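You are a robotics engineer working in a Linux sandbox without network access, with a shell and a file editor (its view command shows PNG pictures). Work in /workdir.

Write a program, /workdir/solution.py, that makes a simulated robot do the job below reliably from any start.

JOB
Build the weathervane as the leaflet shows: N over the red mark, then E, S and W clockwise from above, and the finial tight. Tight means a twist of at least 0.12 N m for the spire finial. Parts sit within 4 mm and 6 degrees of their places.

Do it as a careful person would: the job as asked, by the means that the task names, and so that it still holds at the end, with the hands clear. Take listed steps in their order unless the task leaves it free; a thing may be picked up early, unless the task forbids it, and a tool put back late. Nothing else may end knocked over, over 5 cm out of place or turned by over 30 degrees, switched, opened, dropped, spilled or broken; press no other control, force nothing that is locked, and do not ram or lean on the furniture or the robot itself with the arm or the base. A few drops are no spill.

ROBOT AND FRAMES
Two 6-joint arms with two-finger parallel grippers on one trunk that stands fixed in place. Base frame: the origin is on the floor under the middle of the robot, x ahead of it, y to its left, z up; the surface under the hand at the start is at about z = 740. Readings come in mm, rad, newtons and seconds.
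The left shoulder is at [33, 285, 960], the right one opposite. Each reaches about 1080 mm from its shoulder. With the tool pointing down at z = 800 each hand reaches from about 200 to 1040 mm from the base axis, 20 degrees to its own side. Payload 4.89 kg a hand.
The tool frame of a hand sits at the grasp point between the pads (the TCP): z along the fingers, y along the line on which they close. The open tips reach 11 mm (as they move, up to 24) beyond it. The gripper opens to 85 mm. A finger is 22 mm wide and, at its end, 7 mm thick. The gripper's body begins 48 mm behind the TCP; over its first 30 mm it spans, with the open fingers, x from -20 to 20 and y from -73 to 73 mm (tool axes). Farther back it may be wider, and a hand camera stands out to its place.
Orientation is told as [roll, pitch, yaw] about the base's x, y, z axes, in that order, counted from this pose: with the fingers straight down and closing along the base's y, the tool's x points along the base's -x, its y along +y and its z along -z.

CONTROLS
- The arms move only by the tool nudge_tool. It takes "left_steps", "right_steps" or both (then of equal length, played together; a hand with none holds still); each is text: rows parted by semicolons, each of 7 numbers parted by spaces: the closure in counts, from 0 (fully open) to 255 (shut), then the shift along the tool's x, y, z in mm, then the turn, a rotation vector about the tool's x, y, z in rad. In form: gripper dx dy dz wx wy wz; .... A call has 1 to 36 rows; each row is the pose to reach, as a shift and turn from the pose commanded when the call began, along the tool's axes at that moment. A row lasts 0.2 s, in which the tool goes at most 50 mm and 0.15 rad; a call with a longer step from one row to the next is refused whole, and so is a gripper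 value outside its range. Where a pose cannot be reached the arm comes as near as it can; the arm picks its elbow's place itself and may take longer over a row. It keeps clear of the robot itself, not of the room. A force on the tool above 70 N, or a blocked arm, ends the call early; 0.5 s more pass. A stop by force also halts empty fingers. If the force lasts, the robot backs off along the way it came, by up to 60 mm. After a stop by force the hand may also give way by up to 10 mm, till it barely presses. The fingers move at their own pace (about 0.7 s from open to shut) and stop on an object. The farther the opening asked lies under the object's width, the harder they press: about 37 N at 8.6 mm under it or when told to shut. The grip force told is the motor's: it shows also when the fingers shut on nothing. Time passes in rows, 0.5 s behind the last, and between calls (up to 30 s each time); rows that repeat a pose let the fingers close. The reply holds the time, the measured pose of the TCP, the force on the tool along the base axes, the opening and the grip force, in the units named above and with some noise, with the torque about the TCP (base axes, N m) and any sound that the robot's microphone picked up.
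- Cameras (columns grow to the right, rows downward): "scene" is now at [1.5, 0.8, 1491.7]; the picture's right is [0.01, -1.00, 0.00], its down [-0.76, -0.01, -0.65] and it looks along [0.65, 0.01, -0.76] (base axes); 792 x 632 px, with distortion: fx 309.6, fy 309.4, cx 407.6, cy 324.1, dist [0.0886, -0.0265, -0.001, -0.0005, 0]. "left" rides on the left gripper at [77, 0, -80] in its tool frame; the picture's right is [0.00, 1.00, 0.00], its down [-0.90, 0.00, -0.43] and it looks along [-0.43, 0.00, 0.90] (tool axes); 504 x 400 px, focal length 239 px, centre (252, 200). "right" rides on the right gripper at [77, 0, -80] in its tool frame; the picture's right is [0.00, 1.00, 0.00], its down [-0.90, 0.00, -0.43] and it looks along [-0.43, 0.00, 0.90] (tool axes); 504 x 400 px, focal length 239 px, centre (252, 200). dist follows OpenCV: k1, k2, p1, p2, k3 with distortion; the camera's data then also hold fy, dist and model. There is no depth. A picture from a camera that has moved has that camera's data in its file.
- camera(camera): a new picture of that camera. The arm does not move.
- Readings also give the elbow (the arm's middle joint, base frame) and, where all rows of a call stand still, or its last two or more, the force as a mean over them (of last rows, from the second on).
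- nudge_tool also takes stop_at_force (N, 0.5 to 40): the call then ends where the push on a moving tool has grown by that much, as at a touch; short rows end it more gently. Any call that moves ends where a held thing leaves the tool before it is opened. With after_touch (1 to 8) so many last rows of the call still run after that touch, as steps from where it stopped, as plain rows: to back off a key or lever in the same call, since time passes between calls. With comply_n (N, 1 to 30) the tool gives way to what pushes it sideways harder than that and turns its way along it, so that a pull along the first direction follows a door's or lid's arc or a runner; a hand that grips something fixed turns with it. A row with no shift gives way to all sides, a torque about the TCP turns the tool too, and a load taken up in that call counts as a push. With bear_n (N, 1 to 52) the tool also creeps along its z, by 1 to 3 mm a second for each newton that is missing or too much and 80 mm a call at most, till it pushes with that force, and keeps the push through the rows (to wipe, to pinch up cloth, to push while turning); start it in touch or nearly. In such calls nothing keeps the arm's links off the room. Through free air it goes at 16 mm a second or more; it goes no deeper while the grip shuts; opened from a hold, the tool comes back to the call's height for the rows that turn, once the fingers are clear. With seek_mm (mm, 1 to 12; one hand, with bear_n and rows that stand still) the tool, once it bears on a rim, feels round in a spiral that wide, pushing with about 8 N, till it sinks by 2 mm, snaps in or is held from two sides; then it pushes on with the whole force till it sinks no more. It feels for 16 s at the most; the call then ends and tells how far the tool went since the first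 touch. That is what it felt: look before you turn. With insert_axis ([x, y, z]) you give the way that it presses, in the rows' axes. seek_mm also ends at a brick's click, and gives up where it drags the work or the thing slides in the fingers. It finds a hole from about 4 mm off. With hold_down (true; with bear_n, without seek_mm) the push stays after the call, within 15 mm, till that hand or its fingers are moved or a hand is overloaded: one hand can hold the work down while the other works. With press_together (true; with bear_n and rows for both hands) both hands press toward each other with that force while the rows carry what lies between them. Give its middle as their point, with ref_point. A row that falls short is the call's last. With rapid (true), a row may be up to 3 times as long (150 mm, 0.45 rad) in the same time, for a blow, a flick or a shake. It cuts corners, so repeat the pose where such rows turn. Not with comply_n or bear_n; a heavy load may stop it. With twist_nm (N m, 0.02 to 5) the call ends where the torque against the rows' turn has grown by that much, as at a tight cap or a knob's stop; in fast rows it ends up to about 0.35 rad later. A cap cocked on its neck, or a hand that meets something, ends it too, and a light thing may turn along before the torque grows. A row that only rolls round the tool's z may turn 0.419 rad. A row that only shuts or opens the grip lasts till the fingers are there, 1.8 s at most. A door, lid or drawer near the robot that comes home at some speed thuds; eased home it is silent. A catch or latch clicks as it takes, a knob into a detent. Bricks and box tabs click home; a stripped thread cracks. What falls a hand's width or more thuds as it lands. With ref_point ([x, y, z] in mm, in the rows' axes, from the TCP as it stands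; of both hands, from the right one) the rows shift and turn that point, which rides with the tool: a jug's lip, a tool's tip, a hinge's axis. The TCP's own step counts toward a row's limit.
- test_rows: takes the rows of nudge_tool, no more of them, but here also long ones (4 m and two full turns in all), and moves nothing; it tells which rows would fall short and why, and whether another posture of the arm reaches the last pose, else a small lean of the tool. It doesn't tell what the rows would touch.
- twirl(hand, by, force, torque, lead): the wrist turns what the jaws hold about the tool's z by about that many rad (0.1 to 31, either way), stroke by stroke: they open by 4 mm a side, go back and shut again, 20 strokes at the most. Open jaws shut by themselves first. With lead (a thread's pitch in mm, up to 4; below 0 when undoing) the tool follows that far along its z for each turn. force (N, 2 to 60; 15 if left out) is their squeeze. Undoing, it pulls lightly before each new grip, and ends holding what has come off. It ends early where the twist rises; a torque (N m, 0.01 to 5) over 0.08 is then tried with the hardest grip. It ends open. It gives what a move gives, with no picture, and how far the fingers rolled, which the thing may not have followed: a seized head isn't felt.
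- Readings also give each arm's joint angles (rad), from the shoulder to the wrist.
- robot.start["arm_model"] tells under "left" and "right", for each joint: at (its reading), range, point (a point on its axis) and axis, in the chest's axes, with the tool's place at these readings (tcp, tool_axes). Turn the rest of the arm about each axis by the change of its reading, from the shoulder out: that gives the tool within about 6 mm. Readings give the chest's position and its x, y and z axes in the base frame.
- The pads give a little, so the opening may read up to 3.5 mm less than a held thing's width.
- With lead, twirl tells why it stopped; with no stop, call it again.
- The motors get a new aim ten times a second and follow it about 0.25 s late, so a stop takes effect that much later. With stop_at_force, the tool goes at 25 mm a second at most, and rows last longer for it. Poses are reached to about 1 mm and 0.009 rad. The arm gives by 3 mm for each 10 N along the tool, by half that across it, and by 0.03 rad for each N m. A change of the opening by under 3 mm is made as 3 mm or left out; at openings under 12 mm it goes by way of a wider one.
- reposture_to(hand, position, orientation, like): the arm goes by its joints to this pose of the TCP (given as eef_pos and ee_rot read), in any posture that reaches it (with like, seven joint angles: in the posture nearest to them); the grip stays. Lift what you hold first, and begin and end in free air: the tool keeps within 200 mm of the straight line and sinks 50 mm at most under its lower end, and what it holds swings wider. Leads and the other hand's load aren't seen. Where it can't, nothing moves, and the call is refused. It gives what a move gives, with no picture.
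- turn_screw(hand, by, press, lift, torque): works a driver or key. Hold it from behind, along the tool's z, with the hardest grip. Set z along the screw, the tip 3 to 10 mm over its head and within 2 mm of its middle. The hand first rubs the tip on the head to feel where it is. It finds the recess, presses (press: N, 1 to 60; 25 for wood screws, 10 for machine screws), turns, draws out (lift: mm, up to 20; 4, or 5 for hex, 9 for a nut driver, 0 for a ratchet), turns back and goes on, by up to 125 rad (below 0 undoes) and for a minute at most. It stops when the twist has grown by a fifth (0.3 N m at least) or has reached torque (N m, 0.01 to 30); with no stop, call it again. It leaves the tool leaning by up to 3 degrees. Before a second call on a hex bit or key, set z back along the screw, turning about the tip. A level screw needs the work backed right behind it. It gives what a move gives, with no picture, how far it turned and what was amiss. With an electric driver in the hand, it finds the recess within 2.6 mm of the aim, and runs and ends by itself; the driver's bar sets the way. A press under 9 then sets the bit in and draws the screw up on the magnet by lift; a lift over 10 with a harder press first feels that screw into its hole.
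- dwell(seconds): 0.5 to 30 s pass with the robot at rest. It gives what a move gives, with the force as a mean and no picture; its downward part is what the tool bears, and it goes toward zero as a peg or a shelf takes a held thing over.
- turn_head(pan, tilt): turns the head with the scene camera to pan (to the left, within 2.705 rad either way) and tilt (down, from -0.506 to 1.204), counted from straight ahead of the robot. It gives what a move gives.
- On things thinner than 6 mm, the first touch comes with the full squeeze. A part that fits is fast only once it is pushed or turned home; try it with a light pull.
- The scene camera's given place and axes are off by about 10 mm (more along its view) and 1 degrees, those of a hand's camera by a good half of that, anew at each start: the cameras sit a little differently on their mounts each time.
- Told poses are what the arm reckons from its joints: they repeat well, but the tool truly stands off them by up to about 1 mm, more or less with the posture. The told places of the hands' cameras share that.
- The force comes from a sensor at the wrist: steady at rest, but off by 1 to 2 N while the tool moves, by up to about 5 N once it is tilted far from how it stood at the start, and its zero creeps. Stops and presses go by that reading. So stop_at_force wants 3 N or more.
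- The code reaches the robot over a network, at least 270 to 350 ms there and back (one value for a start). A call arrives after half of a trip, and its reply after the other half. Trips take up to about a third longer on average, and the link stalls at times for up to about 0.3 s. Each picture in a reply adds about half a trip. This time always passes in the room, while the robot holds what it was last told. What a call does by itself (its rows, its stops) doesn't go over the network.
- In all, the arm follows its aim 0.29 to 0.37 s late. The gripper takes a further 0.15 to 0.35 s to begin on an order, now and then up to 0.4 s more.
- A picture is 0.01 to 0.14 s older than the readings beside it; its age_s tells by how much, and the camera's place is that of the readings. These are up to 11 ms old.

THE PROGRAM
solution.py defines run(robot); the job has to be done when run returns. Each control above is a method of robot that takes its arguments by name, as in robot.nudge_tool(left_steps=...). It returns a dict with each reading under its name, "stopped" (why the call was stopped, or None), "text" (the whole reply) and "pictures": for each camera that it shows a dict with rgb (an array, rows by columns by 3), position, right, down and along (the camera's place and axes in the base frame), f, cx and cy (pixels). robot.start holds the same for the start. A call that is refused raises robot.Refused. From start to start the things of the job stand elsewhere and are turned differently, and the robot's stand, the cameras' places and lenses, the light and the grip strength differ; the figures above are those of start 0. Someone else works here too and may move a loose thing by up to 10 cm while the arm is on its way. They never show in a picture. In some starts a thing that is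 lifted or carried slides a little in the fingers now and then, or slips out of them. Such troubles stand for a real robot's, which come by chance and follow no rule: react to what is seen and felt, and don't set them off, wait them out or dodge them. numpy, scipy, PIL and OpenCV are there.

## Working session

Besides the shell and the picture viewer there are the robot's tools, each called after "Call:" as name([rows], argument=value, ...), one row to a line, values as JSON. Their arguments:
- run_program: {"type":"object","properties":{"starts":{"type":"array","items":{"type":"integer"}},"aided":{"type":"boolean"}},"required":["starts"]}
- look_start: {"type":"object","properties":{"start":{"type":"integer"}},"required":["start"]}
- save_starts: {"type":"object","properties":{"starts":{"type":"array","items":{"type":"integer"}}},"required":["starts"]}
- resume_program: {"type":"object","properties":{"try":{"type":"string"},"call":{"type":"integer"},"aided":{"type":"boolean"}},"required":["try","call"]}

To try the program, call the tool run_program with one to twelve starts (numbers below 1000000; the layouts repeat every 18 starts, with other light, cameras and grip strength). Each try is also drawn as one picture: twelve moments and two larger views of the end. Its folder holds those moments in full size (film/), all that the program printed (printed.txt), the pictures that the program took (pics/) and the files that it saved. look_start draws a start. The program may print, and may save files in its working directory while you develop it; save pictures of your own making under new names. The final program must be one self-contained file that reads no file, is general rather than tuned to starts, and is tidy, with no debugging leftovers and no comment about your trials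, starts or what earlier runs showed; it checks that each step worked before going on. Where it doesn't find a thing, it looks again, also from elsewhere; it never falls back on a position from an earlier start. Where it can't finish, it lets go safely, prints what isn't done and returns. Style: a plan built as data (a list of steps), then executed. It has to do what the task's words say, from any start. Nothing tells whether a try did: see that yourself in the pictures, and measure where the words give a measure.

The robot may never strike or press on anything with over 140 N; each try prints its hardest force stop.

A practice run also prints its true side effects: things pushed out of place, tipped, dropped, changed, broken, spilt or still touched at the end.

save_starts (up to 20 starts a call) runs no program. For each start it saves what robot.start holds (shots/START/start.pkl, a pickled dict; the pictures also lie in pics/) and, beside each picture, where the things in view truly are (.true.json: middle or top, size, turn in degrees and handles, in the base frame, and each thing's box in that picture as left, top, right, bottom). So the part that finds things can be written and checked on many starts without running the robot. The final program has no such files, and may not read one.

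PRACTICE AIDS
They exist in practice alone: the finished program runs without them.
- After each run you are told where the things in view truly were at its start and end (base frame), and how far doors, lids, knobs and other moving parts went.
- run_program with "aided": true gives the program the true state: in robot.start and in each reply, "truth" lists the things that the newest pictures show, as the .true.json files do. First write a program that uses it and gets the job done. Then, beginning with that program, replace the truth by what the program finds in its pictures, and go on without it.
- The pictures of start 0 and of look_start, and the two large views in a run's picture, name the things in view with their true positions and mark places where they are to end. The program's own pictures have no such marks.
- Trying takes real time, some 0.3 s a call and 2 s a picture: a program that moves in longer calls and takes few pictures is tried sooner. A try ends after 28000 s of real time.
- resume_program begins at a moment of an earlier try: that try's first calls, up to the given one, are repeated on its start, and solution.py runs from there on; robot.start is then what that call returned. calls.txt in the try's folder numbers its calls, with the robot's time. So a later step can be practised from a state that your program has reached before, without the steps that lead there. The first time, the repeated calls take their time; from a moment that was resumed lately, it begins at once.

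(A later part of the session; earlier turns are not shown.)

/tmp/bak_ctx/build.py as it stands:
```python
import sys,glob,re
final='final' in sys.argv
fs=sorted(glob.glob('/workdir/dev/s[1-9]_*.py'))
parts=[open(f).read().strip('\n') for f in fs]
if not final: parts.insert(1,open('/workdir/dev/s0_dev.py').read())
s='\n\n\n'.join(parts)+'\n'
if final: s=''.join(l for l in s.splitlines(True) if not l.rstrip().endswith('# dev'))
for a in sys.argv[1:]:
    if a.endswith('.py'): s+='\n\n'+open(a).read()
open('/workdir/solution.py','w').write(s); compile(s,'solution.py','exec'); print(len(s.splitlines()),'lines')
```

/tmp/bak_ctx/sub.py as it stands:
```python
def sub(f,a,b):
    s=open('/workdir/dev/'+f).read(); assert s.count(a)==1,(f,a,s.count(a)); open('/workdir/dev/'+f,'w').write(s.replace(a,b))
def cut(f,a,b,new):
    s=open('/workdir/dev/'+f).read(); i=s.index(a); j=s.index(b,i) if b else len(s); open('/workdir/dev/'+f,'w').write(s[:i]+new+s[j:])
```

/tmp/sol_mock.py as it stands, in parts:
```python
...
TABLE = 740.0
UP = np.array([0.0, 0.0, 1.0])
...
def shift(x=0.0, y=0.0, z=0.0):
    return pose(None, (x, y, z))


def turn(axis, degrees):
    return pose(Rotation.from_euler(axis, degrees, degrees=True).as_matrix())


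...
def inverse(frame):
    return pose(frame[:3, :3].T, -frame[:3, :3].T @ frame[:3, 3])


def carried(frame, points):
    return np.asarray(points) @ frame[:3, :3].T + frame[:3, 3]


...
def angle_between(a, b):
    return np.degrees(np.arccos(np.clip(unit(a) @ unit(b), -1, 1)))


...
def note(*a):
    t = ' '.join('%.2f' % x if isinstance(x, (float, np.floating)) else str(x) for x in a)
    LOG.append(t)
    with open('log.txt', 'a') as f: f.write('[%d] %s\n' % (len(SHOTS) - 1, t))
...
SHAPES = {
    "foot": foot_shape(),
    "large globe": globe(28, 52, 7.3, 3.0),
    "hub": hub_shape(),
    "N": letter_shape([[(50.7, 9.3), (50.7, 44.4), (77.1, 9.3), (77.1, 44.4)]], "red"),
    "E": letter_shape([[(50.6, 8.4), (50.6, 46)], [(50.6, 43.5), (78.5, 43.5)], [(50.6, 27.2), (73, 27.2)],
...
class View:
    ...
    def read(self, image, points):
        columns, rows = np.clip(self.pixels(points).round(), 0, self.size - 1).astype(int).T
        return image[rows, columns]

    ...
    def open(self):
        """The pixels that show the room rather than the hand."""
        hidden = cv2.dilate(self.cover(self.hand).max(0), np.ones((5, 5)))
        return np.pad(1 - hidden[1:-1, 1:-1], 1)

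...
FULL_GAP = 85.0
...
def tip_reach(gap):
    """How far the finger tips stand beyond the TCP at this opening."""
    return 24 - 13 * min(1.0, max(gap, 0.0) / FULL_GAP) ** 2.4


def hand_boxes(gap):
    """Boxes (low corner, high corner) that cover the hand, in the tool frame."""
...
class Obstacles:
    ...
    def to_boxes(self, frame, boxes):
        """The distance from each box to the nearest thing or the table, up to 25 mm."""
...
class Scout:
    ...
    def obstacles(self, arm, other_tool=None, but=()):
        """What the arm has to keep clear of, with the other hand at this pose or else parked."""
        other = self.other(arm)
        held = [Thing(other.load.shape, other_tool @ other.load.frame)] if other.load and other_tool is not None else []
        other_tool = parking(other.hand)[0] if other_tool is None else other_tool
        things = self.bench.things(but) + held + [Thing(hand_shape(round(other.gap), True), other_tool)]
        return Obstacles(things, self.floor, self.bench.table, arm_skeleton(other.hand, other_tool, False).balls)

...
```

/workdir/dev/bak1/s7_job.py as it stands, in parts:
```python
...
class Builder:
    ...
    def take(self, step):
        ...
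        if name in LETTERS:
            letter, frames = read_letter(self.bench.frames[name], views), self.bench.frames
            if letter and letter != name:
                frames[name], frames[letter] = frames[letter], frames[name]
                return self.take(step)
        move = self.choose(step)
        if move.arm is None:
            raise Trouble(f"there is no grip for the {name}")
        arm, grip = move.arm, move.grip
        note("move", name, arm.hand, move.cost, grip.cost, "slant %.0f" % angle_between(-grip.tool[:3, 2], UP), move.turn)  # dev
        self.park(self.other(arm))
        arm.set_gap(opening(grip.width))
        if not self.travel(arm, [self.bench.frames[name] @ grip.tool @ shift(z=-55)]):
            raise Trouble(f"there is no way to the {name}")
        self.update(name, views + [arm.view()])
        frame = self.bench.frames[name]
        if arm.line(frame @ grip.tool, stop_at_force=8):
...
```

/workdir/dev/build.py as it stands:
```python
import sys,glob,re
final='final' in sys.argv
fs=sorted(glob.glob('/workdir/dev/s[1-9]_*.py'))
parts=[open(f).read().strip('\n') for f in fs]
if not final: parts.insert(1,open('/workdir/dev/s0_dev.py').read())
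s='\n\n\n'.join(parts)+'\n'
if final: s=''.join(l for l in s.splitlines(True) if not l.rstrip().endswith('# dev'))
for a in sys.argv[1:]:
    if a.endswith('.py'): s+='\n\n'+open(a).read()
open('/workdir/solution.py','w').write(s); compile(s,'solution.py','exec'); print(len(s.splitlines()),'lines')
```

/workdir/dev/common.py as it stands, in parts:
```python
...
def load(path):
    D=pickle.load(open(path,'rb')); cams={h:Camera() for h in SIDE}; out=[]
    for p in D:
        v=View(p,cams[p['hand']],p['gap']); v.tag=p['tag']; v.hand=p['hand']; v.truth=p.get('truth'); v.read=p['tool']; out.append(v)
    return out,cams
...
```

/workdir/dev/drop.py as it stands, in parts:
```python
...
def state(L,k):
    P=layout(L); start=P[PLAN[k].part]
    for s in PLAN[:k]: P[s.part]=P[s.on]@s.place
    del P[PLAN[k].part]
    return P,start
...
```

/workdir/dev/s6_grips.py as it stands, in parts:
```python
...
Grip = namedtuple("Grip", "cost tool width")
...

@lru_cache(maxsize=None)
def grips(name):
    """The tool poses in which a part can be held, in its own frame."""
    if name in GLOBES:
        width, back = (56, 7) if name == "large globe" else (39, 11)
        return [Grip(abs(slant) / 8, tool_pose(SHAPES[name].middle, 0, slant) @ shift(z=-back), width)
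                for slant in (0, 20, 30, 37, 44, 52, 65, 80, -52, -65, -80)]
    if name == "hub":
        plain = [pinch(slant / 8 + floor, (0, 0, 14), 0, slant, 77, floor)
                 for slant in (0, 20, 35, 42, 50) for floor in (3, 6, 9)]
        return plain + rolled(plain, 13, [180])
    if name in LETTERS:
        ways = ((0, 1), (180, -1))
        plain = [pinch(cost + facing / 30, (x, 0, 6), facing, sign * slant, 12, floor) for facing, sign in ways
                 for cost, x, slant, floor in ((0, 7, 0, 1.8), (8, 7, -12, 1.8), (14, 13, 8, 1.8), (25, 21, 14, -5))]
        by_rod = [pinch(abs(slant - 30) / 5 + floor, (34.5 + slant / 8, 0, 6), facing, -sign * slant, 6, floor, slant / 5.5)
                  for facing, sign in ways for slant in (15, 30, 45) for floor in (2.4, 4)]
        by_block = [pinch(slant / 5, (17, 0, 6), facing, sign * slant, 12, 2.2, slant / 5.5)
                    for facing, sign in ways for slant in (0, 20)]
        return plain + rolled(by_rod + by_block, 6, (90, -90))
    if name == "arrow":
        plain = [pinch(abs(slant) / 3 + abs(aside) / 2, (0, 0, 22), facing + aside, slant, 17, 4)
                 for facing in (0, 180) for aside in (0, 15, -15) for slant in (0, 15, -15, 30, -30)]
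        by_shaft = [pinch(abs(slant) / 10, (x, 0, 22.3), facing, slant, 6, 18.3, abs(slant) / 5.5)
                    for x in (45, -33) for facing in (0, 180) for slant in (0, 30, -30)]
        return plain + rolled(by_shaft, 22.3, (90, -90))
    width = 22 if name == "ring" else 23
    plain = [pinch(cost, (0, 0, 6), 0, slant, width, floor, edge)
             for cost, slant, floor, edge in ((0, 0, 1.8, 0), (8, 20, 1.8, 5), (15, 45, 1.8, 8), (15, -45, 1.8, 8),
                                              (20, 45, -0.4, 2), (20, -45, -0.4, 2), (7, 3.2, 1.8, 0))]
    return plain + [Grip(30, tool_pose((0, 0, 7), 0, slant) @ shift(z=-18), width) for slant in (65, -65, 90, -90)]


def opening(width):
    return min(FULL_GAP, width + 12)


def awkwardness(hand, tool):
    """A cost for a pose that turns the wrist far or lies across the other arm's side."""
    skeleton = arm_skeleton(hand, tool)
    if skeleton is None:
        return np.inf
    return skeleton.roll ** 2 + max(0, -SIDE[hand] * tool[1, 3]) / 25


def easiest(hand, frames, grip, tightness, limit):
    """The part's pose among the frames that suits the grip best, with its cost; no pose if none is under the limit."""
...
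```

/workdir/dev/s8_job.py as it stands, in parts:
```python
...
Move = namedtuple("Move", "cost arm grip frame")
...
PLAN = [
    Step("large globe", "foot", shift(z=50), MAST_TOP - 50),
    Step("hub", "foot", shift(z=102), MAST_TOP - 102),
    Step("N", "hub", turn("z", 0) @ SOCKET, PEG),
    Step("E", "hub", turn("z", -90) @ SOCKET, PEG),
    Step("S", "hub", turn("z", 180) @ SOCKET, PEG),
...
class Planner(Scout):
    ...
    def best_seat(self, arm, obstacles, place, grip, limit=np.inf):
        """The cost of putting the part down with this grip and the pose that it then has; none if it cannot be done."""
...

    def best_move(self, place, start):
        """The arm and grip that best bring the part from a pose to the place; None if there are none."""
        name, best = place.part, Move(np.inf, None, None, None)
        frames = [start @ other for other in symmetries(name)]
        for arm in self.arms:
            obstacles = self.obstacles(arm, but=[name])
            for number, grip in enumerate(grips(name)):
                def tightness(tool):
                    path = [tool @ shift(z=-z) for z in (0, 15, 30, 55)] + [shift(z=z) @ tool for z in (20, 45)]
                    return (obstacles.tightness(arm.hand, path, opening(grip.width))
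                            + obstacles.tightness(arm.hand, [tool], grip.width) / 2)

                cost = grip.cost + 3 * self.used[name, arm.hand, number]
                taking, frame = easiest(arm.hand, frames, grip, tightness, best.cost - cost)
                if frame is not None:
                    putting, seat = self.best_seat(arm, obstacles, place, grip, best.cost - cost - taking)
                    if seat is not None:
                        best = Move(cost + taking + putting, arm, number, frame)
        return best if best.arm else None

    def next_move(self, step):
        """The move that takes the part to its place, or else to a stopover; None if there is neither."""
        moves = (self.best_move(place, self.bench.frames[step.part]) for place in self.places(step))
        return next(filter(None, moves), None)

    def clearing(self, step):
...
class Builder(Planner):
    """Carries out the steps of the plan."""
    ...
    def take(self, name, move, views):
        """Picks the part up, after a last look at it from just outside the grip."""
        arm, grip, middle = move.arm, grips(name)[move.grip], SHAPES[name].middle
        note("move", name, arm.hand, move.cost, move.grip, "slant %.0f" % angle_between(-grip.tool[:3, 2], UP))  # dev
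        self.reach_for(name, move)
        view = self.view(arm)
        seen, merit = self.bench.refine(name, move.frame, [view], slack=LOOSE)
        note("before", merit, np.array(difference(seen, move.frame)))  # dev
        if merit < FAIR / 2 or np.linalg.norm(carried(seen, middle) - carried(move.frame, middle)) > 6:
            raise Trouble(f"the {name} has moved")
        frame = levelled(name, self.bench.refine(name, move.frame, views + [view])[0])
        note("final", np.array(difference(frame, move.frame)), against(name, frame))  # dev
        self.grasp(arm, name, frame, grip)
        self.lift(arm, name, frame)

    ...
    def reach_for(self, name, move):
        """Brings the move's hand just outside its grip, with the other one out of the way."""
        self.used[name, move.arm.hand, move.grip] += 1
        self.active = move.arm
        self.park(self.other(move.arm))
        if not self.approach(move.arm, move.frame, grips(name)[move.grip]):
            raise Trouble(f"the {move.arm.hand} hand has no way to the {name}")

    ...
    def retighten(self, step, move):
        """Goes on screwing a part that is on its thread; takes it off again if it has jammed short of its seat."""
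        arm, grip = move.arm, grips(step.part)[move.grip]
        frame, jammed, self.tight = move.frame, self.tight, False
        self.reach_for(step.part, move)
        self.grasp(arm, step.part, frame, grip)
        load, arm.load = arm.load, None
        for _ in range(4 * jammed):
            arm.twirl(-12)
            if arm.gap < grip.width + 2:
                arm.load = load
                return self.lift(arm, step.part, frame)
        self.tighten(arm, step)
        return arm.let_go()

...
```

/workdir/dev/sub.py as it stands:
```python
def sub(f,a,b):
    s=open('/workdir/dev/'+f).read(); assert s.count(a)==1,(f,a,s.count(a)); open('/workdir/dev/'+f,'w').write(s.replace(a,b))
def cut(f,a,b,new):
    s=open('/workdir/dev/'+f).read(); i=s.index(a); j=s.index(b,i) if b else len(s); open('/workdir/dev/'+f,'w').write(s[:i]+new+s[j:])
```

```bash
cd /workdir/dev; python - <<'E'
exec(open('sub.py').read())
# grips as objects
sub('s8_job.py','''            for number, grip in enumerate(grips(name)):
                def tightness(tool):
                    path = [tool @ shift(z=-z) for z in (0, 15, 30, 55)] + [shift(z=z) @ tool for z in (20, 45)]
                    return (obstacles.tightness(arm.hand, path, opening(grip.width))
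                            + obstacles.tightness(arm.hand, [tool], grip.width) / 2)

                cost = grip.cost + 3 * self.used[name, arm.hand, number]
                taking, frame = easiest(arm.hand, frames, grip, tightness, best.cost - cost)
                if frame is not None:
                    putting, seat = self.best_seat(arm, obstacles, place, grip, best.cost - cost - taking)
                    if seat is not None:
                        best = Move(cost + taking + putting, arm, number, frame)
        return best if best.arm else None
''','''            for grip in grips(name):
                def tightness(tool):
                    return (obstacles.tightness(arm.hand, way_in_and_out(tool), opening(grip.width))
                            + obstacles.tightness(arm.hand, [tool], grip.width) / 2)

                cost = grip.cost + 3 * self.used[name, arm.hand, grip.tool.tobytes()]
                taking, frame = easiest(arm.hand, frames, grip, tightness, best.cost - cost)
                if frame is not None:
                    putting, seat = self.best_seat(arm, obstacles, place, grip, best.cost - cost - taking)
                    if seat is not None:
                        best = Move(cost + taking + putting, arm, grip, frame)
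        return best if best.arm else None

    def rescue(self, name):
        """The arm and pinch that best get a part out of a tight spot; None if there are none."""
        frame, best = self.bench.frames[name], Move(np.inf, None, None, None)
        for arm in self.arms:
            around, with_part = self.obstacles(arm, but=[name]), self.obstacles(arm)
            options = [(grip.cost + angle_between(-(frame @ grip.tool)[:3, 2], UP) / 4
                        + 10 * self.used[name, arm.hand, grip.tool.tobytes()], grip) for grip in pinches(name)
                       if (frame @ grip.tool)[2, 2] < -0.1]
            for cost, grip in sorted(options, key=lambda option: option[0]):
                tool = frame @ grip.tool
                cost += awkwardness(arm.hand, tool) if cost < best.cost else 0
                if cost < best.cost and with_part.to_boxes(tool, hand_boxes(opening(grip.width))).min() > 1:
                    cost += (around.tightness(arm.hand, way_in_and_out(tool), opening(grip.width))
                             + around.tightness(arm.hand, [tool], grip.width)) / 3
                    best = min(best, Move(cost, arm, grip, frame), key=lambda move: move.cost)
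        return best if best.arm else None
''')
sub('s8_job.py','''        arm, grip, middle = move.arm, grips(name)[move.grip], SHAPES[name].middle
        note("move", name, arm.hand, move.cost, move.grip, "slant''','''        arm, grip, middle = move.arm, move.grip, SHAPES[name].middle
        note("move", name, arm.hand, move.cost, grip.tool[:3, 3], grip.width, "slant''')
sub('s8_job.py','self.used[name, move.arm.hand, move.grip] += 1','self.used[name, move.arm.hand, move.grip.tool.tobytes()] += 1')
sub('s8_job.py','move.frame, grips(name)[move.grip]):','move.frame, move.grip):')
sub('s8_job.py','arm, grip = move.arm, grips(step.part)[move.grip]','arm, grip = move.arm, move.grip')
sub('s6_grips.py','def opening(width):','''@lru_cache(maxsize=None)
def pinches(name):
    """All the ways of pinching some piece of a part between opposite faces, in its own frame."""
    solids = [solid for solid in SHAPES[name].solids if solid.facing is None]
    balance = np.average([solid.middle for solid in solids], axis=0, weights=[solid.hull.volume for solid in solids])
    surface, found = np.vstack([solid.surface(1.2) for solid in solids]), []
    for closing, angle in product((np.eye(4), turn("x", 90), *(turn("z", a) for a in (45, 90, 135))), range(0, 360, 15)):
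        axes = shift(*balance) @ closing @ turn("y", angle)
        points = carried(inverse(axes), surface)
        for x, depth in product(range(-90, 91, 5), (4, 5.5, 8, 11, 15, 20)):
            strip = points[abs(points[:, 0] - x) < 13]
            tip = strip[:, 2].min(initial=np.inf) + depth
            near = strip[strip[:, 2] < tip + 1]
            held = near[(abs(near[:, 0] - x) < 9) & (near[:, 2] < tip - 2)]
            if not len(held) or not max(2.8, np.ptp(near[:, 1]) - 1.5) < np.ptp(held[:, 1]) < FULL_GAP - 7:
                continue
            low, high = held[:, 1].min(), held[:, 1].max()
            one, two = (held[abs(held[:, 1] - face) < 0.5][:, ::2] for face in (low, high))
            first, last = np.maximum(one.min(0), two.min(0)), np.minimum(one.max(0), two.max(0))
            if (last - first).min() > -0.5 and (last - first).max() > 2:
                cost = np.linalg.norm(first + last) / 6 + 30 / (tip - first[1]) + 30 / (2 + (last - first).max())
                tool = axes @ shift(x, (low + high) / 2, tip - tip_reach(high - low))
                found += [Grip(cost, tool @ turn("z", roll), high - low) for roll in (0, 180)]
    return found


def way_in_and_out(tool):
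    """Some poses that a hand passes as it goes into a grip and lifts."""
    return [tool @ shift(z=-z) for z in (0, 15, 30, 55)] + [shift(z=z) @ tool for z in (20, 45)]


def opening(width):''')
E
python build.py; cat > t_drop.py <<'E'
import sys,time
sys.argv,args=sys.argv[:1],sys.argv[1:]
__name__='x'; exec(open('/workdir/dev/drop.py').read()); note=lambda *a:None
def builder(L,k,f):
    class R: start=pickle.load(open('/workdir/shots/5/start.pkl','rb'))
    b=Builder(R); P,_=state(L,k); b.bench.frames=P; b.bench.mounted=[s.part for s in PLAN[:k]]; b.floor=TABLE
    back=max(1040,P['leaflet'][0,3]+130); left=max(560,max(f[1,3] for f in P.values())+150); b.bench.table=np.array([[back-850,left-1300],[back,left]])
    P[PLAN[k].part]=f; return b
if args:
  for i,(L,k,f) in enumerate(pickle.load(open(f'/tmp/drops_{args[0]}.pkl','rb'))):
    if args[1:] and str(i) not in args[1:]: continue
    b=builder(L,k,f); s=PLAN[k]; t=time.time(); r='move'; m=b.next_move(s); t1=time.time()-t
    if not m:
        m=b.rescue(s.part); r='RESCUE' if m else 'NONE'
        if m: r+=' w%.0f at %s slant %.0f'%(m.grip.width,m.grip.tool[:3,3],angle_between(-(f@m.grip.tool)[:3,2],UP))
    c=carried(f,SHAPES[s.part].middle)
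    print(args[0],i,L,s.part,'tilt %.0f'%angle_between(f[:3,2],UP),'h %.0f'%(c[2]-740),'foot',carried(inverse(b.bench.frames['foot']),c)[:2],r,'cost %.0f'%m.cost if m else '','%.0f+%.0fs'%(t1,time.time()-t-t1),flush=True)
E
for s in 1 2; do OMP_NUM_THREADS=1 OPENBLAS_NUM_THREADS=1 timeout 570 python t_drop.py $s > /tmp/td$s.txt 2>&1 & done; wait; cat /tmp/td[12].txt | wc -l; grep -hv " move " /tmp/td[12].txt
```

```text
2046 lines
26
1 0 8 W tilt 91 h 21 foot [-35.9 -57.1] RESCUE w37 at [ 63.5 -16.4  54. ] slant 46 cost 51 96+29s
1 8 10 hub tilt 90 h 37 foot [71.1 29.7] RESCUE w26 at [-15.8  20.7  13. ] slant 3 cost 11 116+2s
1 11 10 S tilt 51 h 16 foot [-147.7  165.9] RESCUE w12 at [ 10.9 -24.6   5.9] slant 39 cost 30 57+7s
1 15 4 hub tilt 90 h 32 foot [52.  98.1] RESCUE w26 at [-14.9 -14.9  13. ] slant 0 cost 6 169+0s
2 2 9 W tilt 89 h 25 foot [-281.8   55.5] RESCUE w6 at [  0.   21.5 -15.6] slant 7 cost 24 69+3s
2 4 7 ring tilt 90 h 29 foot [  -8.  -202.7] RESCUE w12 at [ 20.7 -11.9   6. ] slant 5 cost 12 262+2s
2 5 9 W tilt 147 h 12 foot [-143.9   -9.7] RESCUE w12 at [34.3  0.  -8.9] slant 18 cost 21 88+4s
```

```bash
cd /workdir/dev; python - <<'E'
exec(open('sub.py').read())
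sub('s8_job.py','''    def best_move(self, place, start):
        """The arm and grip that best bring the part from a pose to the place; None if there are none."""
        name, best = place.part, Move(np.inf, None, None, None)
''','''    def best_move(self, place, start, anywhere=False):
        """The arm and grip that best bring the part from a pose to the place, or anywhere; None if there are none."""
        name, best = place.part, Move(np.inf, None, None, None)
''')
sub('s8_job.py','''                if frame is not None:
                    putting, seat''','''                if frame is not None and anywhere:
                    return Move(cost + taking, arm, grip, frame)
                if frame is not None:
                    putting, seat''')
sub('s8_job.py','''        moves = (self.best_move(place, self.bench.frames[step.part]) for place in self.places(step))
        return next(filter(None, moves), None)
''','''        start = self.bench.frames[step.part]
        places = self.places(step) if self.best_move(step, start, anywhere=True) else ()
        return next(filter(None, (self.best_move(place, start) for place in places)), None)
''')
E
python build.py; cat > /tmp/q.py <<'E'
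import sys; sys.argv=sys.argv[:1]
exec(open('/workdir/dev/t_drop.py').read())
import cProfile,pstats
D=pickle.load(open('/tmp/drops_1.pkl','rb'))
pr=cProfile.Profile(); pr.enable()
for i in (0,1,2,3,4,5,6):
    L,k,f=D[i]; b=builder(L,k,f); t=time.time(); m=b.next_move(PLAN[k]); print(i,PLAN[k].part,bool(m),time.time()-t,flush=True)
pr.disable(); pstats.Stats(pr).sort_stats('cumtime').print_stats(22)
E
OMP_NUM_THREADS=1 timeout 500 python /tmp/q.py | cut -c1-150; grep -h " move " /tmp/td[12].txt
```

```text
2049 lines
0 W False 2.076899766921997
1 small globe True 17.353572130203247
2 ring True 6.3481926918029785
3 arrow True 12.928794384002686
4 finial True 12.162643671035767
5 small globe True 5.110572576522827
6 S True 0.3236963748931885
         29455399 function calls (29252297 primitive calls) in 56.311 seconds

   Ordered by: cumulative time
   List reduced from 327 to 22 due to restriction <22>

   ncalls  tottime  percall  cumtime  percall filename:lineno(function)
        7    0.001    0.000   56.304    8.043 <string>:1716(next_move)
       41    0.018    0.000   55.454    1.353 <string>:1678(best_move)
     3155    0.051    0.000   53.014    0.017 <string>:1317(easiest)
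   1690/8    0.001    0.000   52.468    6.559 {built-in method builtins.next}
       25    0.002    0.000   52.468    2.099 <string>:1720(<genexpr>)
    12523    0.085    0.000   46.493    0.004 <string>:838(tightness)
    22871    0.919    0.000   46.334    0.002 <string>:830(clearances)
     5841    0.029    0.000   39.333    0.007 <string>:1685(tightness)
    22909   17.076    0.001   28.059    0.001 <string>:801(to_boxes)
       24    0.000    0.000   19.701    0.821 <string>:1601(places)
    41751    2.364    0.000   16.943    0.000 <string>:727(arm_skeleton)
    22871    3.799    0.000   16.870    0.001 <string>:814(to_arm)
   587860   10.502    0.000   10.502    0.000 {method 'reduce' of 'numpy.ufunc' objects}
      905    0.009    0.000   10.052    0.011 <string>:1635(best_seat)
     1273    0.026    0.000    8.340    0.007 <string>:1637(tightness)
    13374    0.016    0.000    7.509    0.001 {method 'sum' of 'numpy.ndarray' objects}
504519/303219    0.190    0.000    5.391    0.000 {built-in method builtins.sorted}
    16991    0.032    0.000    5.312    0.000 <string>:1309(awkwardness)
    19930    0.039    0.000    5.268    0.000 <string>:1320(<genexpr>)


1 1 0 small globe tilt 0 h 18 foot [-72.6 115.7] move cost 17 15+0s
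1 2 13 ring tilt 180 h 6 foot [288.1 105. ] move cost 42 5+0s
1 3 5 arrow tilt 90 h 26 foot [177.9 155. ] move cost 48 11+0s
1 4 7 finial tilt 108 h 12 foot [ 189.3 -139.1] move cost 83 8+0s
1 5 9 small globe tilt 85 h 20 foot [-154.4 -120.8] move cost 33 4+0s
1 6 17 S tilt 16 h 39 foot [-228.9  327. ] move cost 20 0+0s
1 7 7 ring tilt 0 h 6 foot [ -26.9 -145.8] move cost 52 3+0s
1 9 11 small globe tilt 124 h 20 foot [-119.9  -34.7] move cost 31 5+0s
1 10 6 large globe tilt 86 h 28 foot [-163.4    6.7] move cost 22 3+0s
1 12 5 large globe tilt 0 h 26 foot [-25.7 157. ] move cost 14 4+0s
1 13 8 hub tilt 0 h 13 foot [481.6  97.7] move cost 25 0+0s
1 14 3 large globe tilt 123 h 28 foot [-195.9   60.4] move cost 17 2+0s
1 16 16 hub tilt 180 h 13 foot [-181.9  188.6] move cost 62 30+0s
2 0 15 N tilt 91 h 25 foot [-67.4 374. ] move cost 75 10+0s
2 1 16 N tilt 79 h 26 foot [357.4 -31.8] move cost 57 8+0s
2 3 14 N tilt 91 h 7 foot [107.   -0.9] move cost 87 9+0s
2 6 11 S tilt 90 h 25 foot [104.2 249.2] move cost 66 4+0s
2 7 11 large globe tilt 40 h 28 foot [ -80.7 -143.7] move cost 12 3+0s
2 8 10 small globe tilt 120 h 20 foot [-10.6 212.2] move cost 28 5+0s
```

```bash
cd /workdir/dev; ls; wc -l s*.py; cat build.py
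```

```text
bak1
bak2
bak3
bak4
build.py
c2.py
cal.pkl
common.py
drop.py
e1.py
e2.py
e3.py
e4.py
h_lie.py
ld.py
m2.sh
mock.py
old_vision.py
pf2.py
res.py
s0_dev.py
s1_geometry.py
s2_shapes.py
s3_vision.py
s4_arm.py
s5_world.py
s6_grips.py
s7_look.py
s8_job.py
show.py
sub.py
t1.py
t2.py
t_drop.py
why.py
x_t2.py
x_t3.py
x_torque.py
xlib.py
    25 s0_dev.py
   100 s1_geometry.py
   238 s2_shapes.py
   349 s3_vision.py
   295 s4_arm.py
   204 s5_world.py
   121 s6_grips.py
   212 s7_look.py
   494 s8_job.py
    19 show.py
     4 sub.py
  2061 total
import sys,glob,re
final='final' in sys.argv
fs=sorted(glob.glob('/workdir/dev/s[1-9]_*.py'))
parts=[open(f).read().strip('\n') for f in fs]
if not final: parts.insert(1,open('/workdir/dev/s0_dev.py').read())
s='\n\n\n'.join(parts)+'\n'
if final: s=''.join(l for l in s.splitlines(True) if not l.rstrip().endswith('# dev'))
for a in sys.argv[1:]:
    if a.endswith('.py'): s+='\n\n'+open(a).read()
open('/workdir/solution.py','w').write(s); compile(s,'solution.py','exec'); print(len(s.splitlines()),'lines')
```

```bash
cd /workdir/dev; cat s1*.py s2*.py
```

```text
"""Builds the weathervane in the leaflet's order.

Every thing on the table has a model made of convex solids. The hand cameras
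are calibrated on the foot, the models are fitted to their pictures, and each
part is gripped, measured again in the fingers, lowered on to its seat by feel
and checked there. Lengths are in mm, angles in degrees unless named otherwise,
and poses are 4 x 4 matrices.
"""
from collections import Counter, namedtuple
from contextlib import suppress
from copy import copy
from functools import cached_property, lru_cache
from itertools import chain, islice, product

import cv2
import numpy as np
from scipy.optimize import linear_sum_assignment
from scipy.spatial import ConvexHull, cKDTree
from scipy.spatial.transform import Rotation

TABLE = 740.0
UP = np.array([0.0, 0.0, 1.0])


class Trouble(Exception):
    """A step went otherwise than it should."""


# ---------------------------------------------------------------- geometry

def pose(rotation=None, position=(0, 0, 0)):
    result = np.eye(4)
    if rotation is not None:
        result[:3, :3] = rotation
    result[:3, 3] = position
    return result


def shift(x=0.0, y=0.0, z=0.0):
    return pose(None, (x, y, z))


def turn(axis, degrees):
    return pose(Rotation.from_euler(axis, degrees, degrees=True).as_matrix())


def screw(step):
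    """The pose given by a shift and a rotation vector in rad."""
    return pose(Rotation.from_rotvec(step[3:]).as_matrix(), step[:3])


def unscrew(frame):
    return np.r_[frame[:3, 3], Rotation.from_matrix(frame[:3, :3]).as_rotvec()]


def inverse(frame):
    return pose(frame[:3, :3].T, -frame[:3, :3].T @ frame[:3, 3])


def carried(frame, points):
    return np.asarray(points) @ frame[:3, :3].T + frame[:3, 3]


def unit(vectors):
    return vectors / (np.linalg.norm(vectors, axis=-1, keepdims=True) + 1e-12)


def angle_between(a, b):
    return np.degrees(np.arccos(np.clip(unit(a) @ unit(b), -1, 1)))


def wrapped(degrees, period=360):
    return (degrees + period / 2) % period - period / 2


def heading(vector):
    return np.degrees(np.arctan2(vector[1], vector[0]))


def difference(a, b):
    """How far apart two poses are, in mm and in degrees."""
    step = unscrew(inverse(a) @ b)
    return np.linalg.norm(step[:3]), np.degrees(np.linalg.norm(step[3:]))


def between(a, b, share):
    return a @ screw(share * unscrew(inverse(a) @ b))


def pointed(frame, axis):
    """The frame swung about its origin so that its z lies along the axis."""
    swing = unit(np.cross(frame[:3, 2], axis)) * np.radians(angle_between(frame[:3, 2], axis))
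    return pose(Rotation.from_rotvec(swing).as_matrix() @ frame[:3, :3], frame[:3, 3])


def tool_pose(position, facing=0.0, slant=0.0):
    """Fingers down, then slanted towards the heading with the camera underneath."""
    return shift(*position) @ turn("z", facing) @ turn("y", 180 - slant)


# ---------------------------------------------------------------- shapes

PAINTS = ("wood", "copper", "brass", "green", "red", "dark", "white", "steel", "paper", "hole")


class Solid:
    """A convex piece of one paint. The dark floor of a hole opens along `facing`."""

    def __init__(self, points, paint, facing=None):
        self.points = np.asarray(points, float)
        self.paint = paint
        self.facing = facing
        self.hull = ConvexHull(self.points)
        self.planes = np.unique(self.hull.equations.round(5), axis=0)
        self.middle = self.points.mean(0)
        self.radius = np.linalg.norm(self.points - self.middle, axis=1).max()

    def placed(self, frame):
        facing = None if self.facing is None else frame[:3, :3] @ self.facing
        return Solid(carried(frame, self.points), self.paint, facing)

    def shows(self, eye):
        return self.facing is None or unit(eye - self.middle) @ self.facing > 0.6

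    def entry(self, eye, rays):
        """The distance along each unit ray to the solid; infinite where the ray misses."""
        distance = np.full(len(rays), np.inf)
        near = np.linalg.norm(np.cross(rays, self.middle - eye), axis=1) < self.radius
        if near.any() and self.shows(eye):
            slope = rays[near] @ self.planes[:, :3].T
            cut = -(self.planes @ np.r_[eye, 1]) / np.where(slope == 0, 1e-12, slope)
            first = np.where(slope < 0, cut, 0).max(1)
            last = np.where(slope >= 0, cut, np.inf).min(1)
            sunk = 0 if self.facing is None else 6
            distance[near] = np.where(first < last, first - sunk, np.inf)
        return distance

    def holds(self, points):
        return (points @ self.planes[:, :3].T + self.planes[:, 3]).max(1) < 0

    def scatter(self, count, random):
        """Random points of the surface and their normals."""
        corners, normals = self.points[self.hull.simplices], self.hull.equations[:, :3]
        areas = np.linalg.norm(np.cross(corners[:, 1] - corners[:, 0], corners[:, 2] - corners[:, 0]), axis=1)
        if self.facing is not None:
            areas = areas * (normals @ self.facing > 0.9)
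        picks = np.searchsorted(np.cumsum(areas), (np.arange(count) + 0.5) / count * areas.sum())
        return np.einsum("nk,nkj->nj", random.dirichlet((1, 1, 1), count), corners[picks]), normals[picks]

    def surface(self, spacing):
        points = []
        for a, b, c in self.points[self.hull.simplices]:
            n = int(max(np.linalg.norm(d) for d in (a - b, b - c, c - a)) / spacing * 1.5) + 1
            u, v = np.triu_indices(n + 1)
            points.append(a + np.outer(u / n, b - c) + np.outer(v / n, c - a))
        points = np.vstack(points)
        return points[np.unique(np.floor(points / spacing), axis=0, return_index=True)[1]]


class Shape:
    """A thing's solids, with its origin at the middle of its seating face and z up."""

    def __init__(self, solids, spacing=2.5):
        self.solids = solids
        self.spacing = spacing
        self.points = np.vstack([s.points for s in solids])
        self.boxes = np.array([(s.points.min(0), s.points.max(0)) for s in solids])
        self.middle = self.boxes[0].mean(0)
        self.balls = np.array([(*s.middle, s.radius) for s in solids])

    def in_line(self, eye, rays):
        """The solids that some of the unit rays may meet."""
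        towards = self.balls[:, :3] - eye
        nearest = (towards @ rays.T).max(1)
        met = (towards ** 2).sum(1) - np.maximum(nearest, 0) ** 2 < self.balls[:, 3] ** 2
        return [solid for solid, hit in zip(self.solids, met) if hit]

    @cached_property
    def surface(self):
        return np.vstack([s.surface(self.spacing) for s in self.solids if s.facing is None])

    @cached_property
    def skin(self):
        """Outer points with their normals and paints; small solids get more than their share."""
        random = np.random.default_rng(0)
        shares = np.sqrt([s.hull.area for s in self.solids])
        rows = []
        for solid, share in zip(self.solids, shares / shares.sum()):
            points, normals = solid.scatter(int(500 * share) + 1, random)
            for other in self.solids:
                if other is not solid and solid.facing is None:
                    sunk = 0 if other.facing is None else (points - other.middle) @ other.facing
                    probes = points + 0.3 * normals if other.facing is None else (
                        points - np.outer(np.where(abs(sunk) < 3, sunk, 0), other.facing))
                    outside = ~other.holds(probes)
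                    points, normals = points[outside], normals[outside]
            rows.append(np.c_[points, normals, np.full(len(points), PAINTS.index(solid.paint))])
        rows = np.vstack(rows).astype(np.float32)
        return rows[:, :3], rows[:, 3:6], rows[:, 6].astype(int)


def box(xs, ys, zs, paint, facing=None):
    return Solid(list(product(xs, ys, zs)), paint, facing)


def square(half, zs, paint, facing=None):
    return box((-half, half), (-half, half), zs, paint, facing)


def lathe(profile, paint, facing=None, sides=24):
    """A solid of revolution about z, from (radius, height) pairs."""
    angles = np.arange(sides) * 2 * np.pi / sides
    return Solid([(r * np.cos(a), r * np.sin(a), z) for r, z in profile for a in angles], paint, facing)


def post(radius, zs, paint, facing=None):
    return lathe([(radius, z) for z in zs], paint, facing)


def rod(radius, xs, z, paint):
    return post(radius, xs, paint).placed(shift(z=z) @ turn("y", 90))


def plate(outline, half, paint):
    """An upright sheet, from the (x, z) corners of its outline."""
    return Solid([(x, y, z) for x, z in outline for y in (-half, half)], paint)


def prism(half, outline, paint):
    """A solid along x, from the (y, z) corners of its cross-section."""
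    return Solid([(x, y, z) for x in (-half, half) for y, z in outline], paint)


def strokes(line, width, half, paint):
    """The upright sheets that draw a polyline of (x, z) points."""
    sheets = []
    for a, b in zip(np.array(line[:-1], float), np.array(line[1:], float)):
        side = unit(b - a)[::-1] * (width / 2, -width / 2)
        sheets.append(plate([a - side, a + side, b - side, b + side], half, paint))
    return sheets


def globe(radius, height, bore, sunk):
    rim = np.arcsin(height / 2 / radius)
    profile = [(radius * np.cos(a), height / 2 + radius * np.sin(a)) for a in np.linspace(-rim, rim, 15)]
    return Shape([lathe(profile, "copper", sides=32),
                  post(bore, (height - sunk - 0.1, height - sunk), "hole", UP),
                  post(bore, (sunk, sunk + 0.1), "hole", -UP)])


def foot_shape():
    def frustum(levels, paint):
        return Solid([(x * half, y * half, z) for half, z in levels for x in (-1, 1) for y in (-1, 1)], paint)
    mark = [(x, y, z) for x, y in ((42.5, 18.2), (42.5, -18.2), (68, 0)) for z in (14, 14.5)]
    return Shape([frustum(((40.4, 14), (12.1, 50)), "green"), Solid(mark, "red"),
                  frustum(((68.5, 0), (70, 1.5), (70, 12.4), (68.4, 14)), "dark"),
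                  square(4.5, (50, 126), "steel"), post(4, (126, 210.4), "steel"),
                  lathe([(2.8, 210.4), (2.8, 218.5), (1.8, MAST_TOP)], "steel")])


def hub_shape():
    spoke = [box((11, 26), (-3.5, 3.5), (0, 13), "brass"),
             square(6.5, (0, SOCKET_TOP), "brass").placed(shift(SOCKET_OUT)),
             square(3.4, (SOCKET_TOP - 2.1, SOCKET_TOP - 2), "hole", UP).placed(shift(SOCKET_OUT))]
    return Shape([post(12, (0, 26), "brass")]
                 + [s.placed(turn("z", a)) for a in (0, 90, 180, 270) for s in spoke])


def letter_shape(lines, paint):
    """A letter arm, with its origin at the root of the peg and x towards the letter."""
    return Shape([box((-5.2, 22.3), (-6, 6), (0, 11.8), "brass"), square(3, (-PEG, 0), "brass"),
                  box((22.3, 78.5), (-2.4, 2.4), (3, 9), "brass")]
                 + [s for line in lines for s in strokes(line, 5, 1.5, paint)])


def arrow_shape():
    feather = [(-x, 22.3 + side * z) for x, z in ((46, 0), (67, 14), (88, 19.5), (111.5, 16), (135, 0))
               for side in (-1, 1)]
    return Shape([post(8.5, (0, 33.3), "brass"), post(4.3, (33.2, 33.3), "hole", UP),
                  rod(3, (-71, -8), 22.3, "copper"), rod(3, (8, 87), 22.3, "copper"),
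                  plate([(81, 5.8), (81, 38.8), (126, 22.3)], 2, "brass"), plate(feather, 0.7, "green")])


def board_shape(half_x, half_y, pegs):
    return Shape([box((-half_x, half_x), (-half_y, half_y), (0, 18), "wood")]
                 + [peg.placed(shift(x, y, 18)) for x, y, peg in pegs], 4.0)


MAST_TOP = 219.5
PITCH = 1.0
SOCKET_OUT = 32.0
SOCKET_TOP = 20.0
PEG = 18.0
LETTER_SOCKETS = [(x, y) for x in (-96, 29) for y in (-75, 75)]
RING_PEG, ARROW_PEG = (-7.5, 10), (-12.5, 95)

SHAPES = {
    "foot": foot_shape(),
    "large globe": globe(28, 52, 7.3, 3.0),
    "hub": hub_shape(),
    "N": letter_shape([[(50.7, 9.3), (50.7, 44.4), (77.1, 9.3), (77.1, 44.4)]], "red"),
    "E": letter_shape([[(50.6, 8.4), (50.6, 46)], [(50.6, 43.5), (78.5, 43.5)], [(50.6, 27.2), (73, 27.2)],
                       [(50.6, 10.9), (78.5, 10.9)]], "dark"),
    "S": letter_shape([[(78.1, 38.4), (71.9, 43.4), (55.4, 43.4), (50.2, 37.7), (50.2, 32.4), (55.4, 27.2),
                        (71.9, 27.2), (77.1, 22), (77.1, 16.7), (71.9, 11), (55.4, 11), (49.2, 16)]], "dark"),
    "W": letter_shape([[(47.5, 44.7), (55.3, 9.4), (63.5, 36.8), (71.7, 9.4), (79.5, 44.7)]], "dark"),
    "small globe": globe(19.8, 36, 5.0, 3.2),
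    "ring": Shape([post(11, (0, 12), "white")]),
    "arrow": arrow_shape(),
    "finial": Shape([lathe([(11.4, 0), (11.4, 12.5), (4, 18)], "brass"),
                     lathe([(3.5, 18), (7.2, 24.5), (0.7, 44)], "brass")]),
    "globe board": board_shape(102.5, 125, [(-42, -76, post(4, (0, 20), "wood")),
                                            (66.5, -89, post(6, (0, 20), "wood")),
                                            (67, 0.5, post(4, (0, 20), "wood")),
                                            (*RING_PEG, post(5, (0, 10), "wood")),
                                            (*ARROW_PEG, post(6, (0, 14), "wood"))]),
    "letter board": board_shape(120, 110, [(x, y, square(7.8, (0, 17.8), "wood")) for x, y in LETTER_SOCKETS]),
    "leaflet": Shape([prism(210, [(-96.5, 0), (-92.5, 0), (55, 265), (59, 265)], "paper"),
                      prism(128, [(-88, 0), (90, 0), (22, 200)], "steel"),
                      box((-210, 210), (-90, 96.5), (0, 3), "steel")], 8.0),
}
LETTERS = ("N", "E", "S", "W")
GLOBES = ("large globe", "small globe")
SELF_RIGHTING = ("ring", "finial")
ROUND = (*GLOBES, *SELF_RIGHTING)
FLAT = ("foot", "leaflet", "globe board", "letter board")
STOCK = {"globe board": [(("ring",), shift(*RING_PEG, 28)), (("arrow",), shift(*ARROW_PEG, 32))],
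         "letter board": [(LETTERS, shift(x, y, 36)) for x, y in LETTER_SOCKETS]}


@lru_cache(maxsize=None)
def symmetries(name):
    """The turns of a part that leave it looking the same."""
    turns = [turn("z", yaw) for yaw in range(0, 360, 90 if name == "hub" else 15 if name in ROUND else 360)]
    if name in (*GLOBES, "ring"):
        middle = SHAPES[name].middle
        turns += [shift(*middle) @ turn("x", 180) @ shift(*-middle) @ other for other in turns]
    return turns
```

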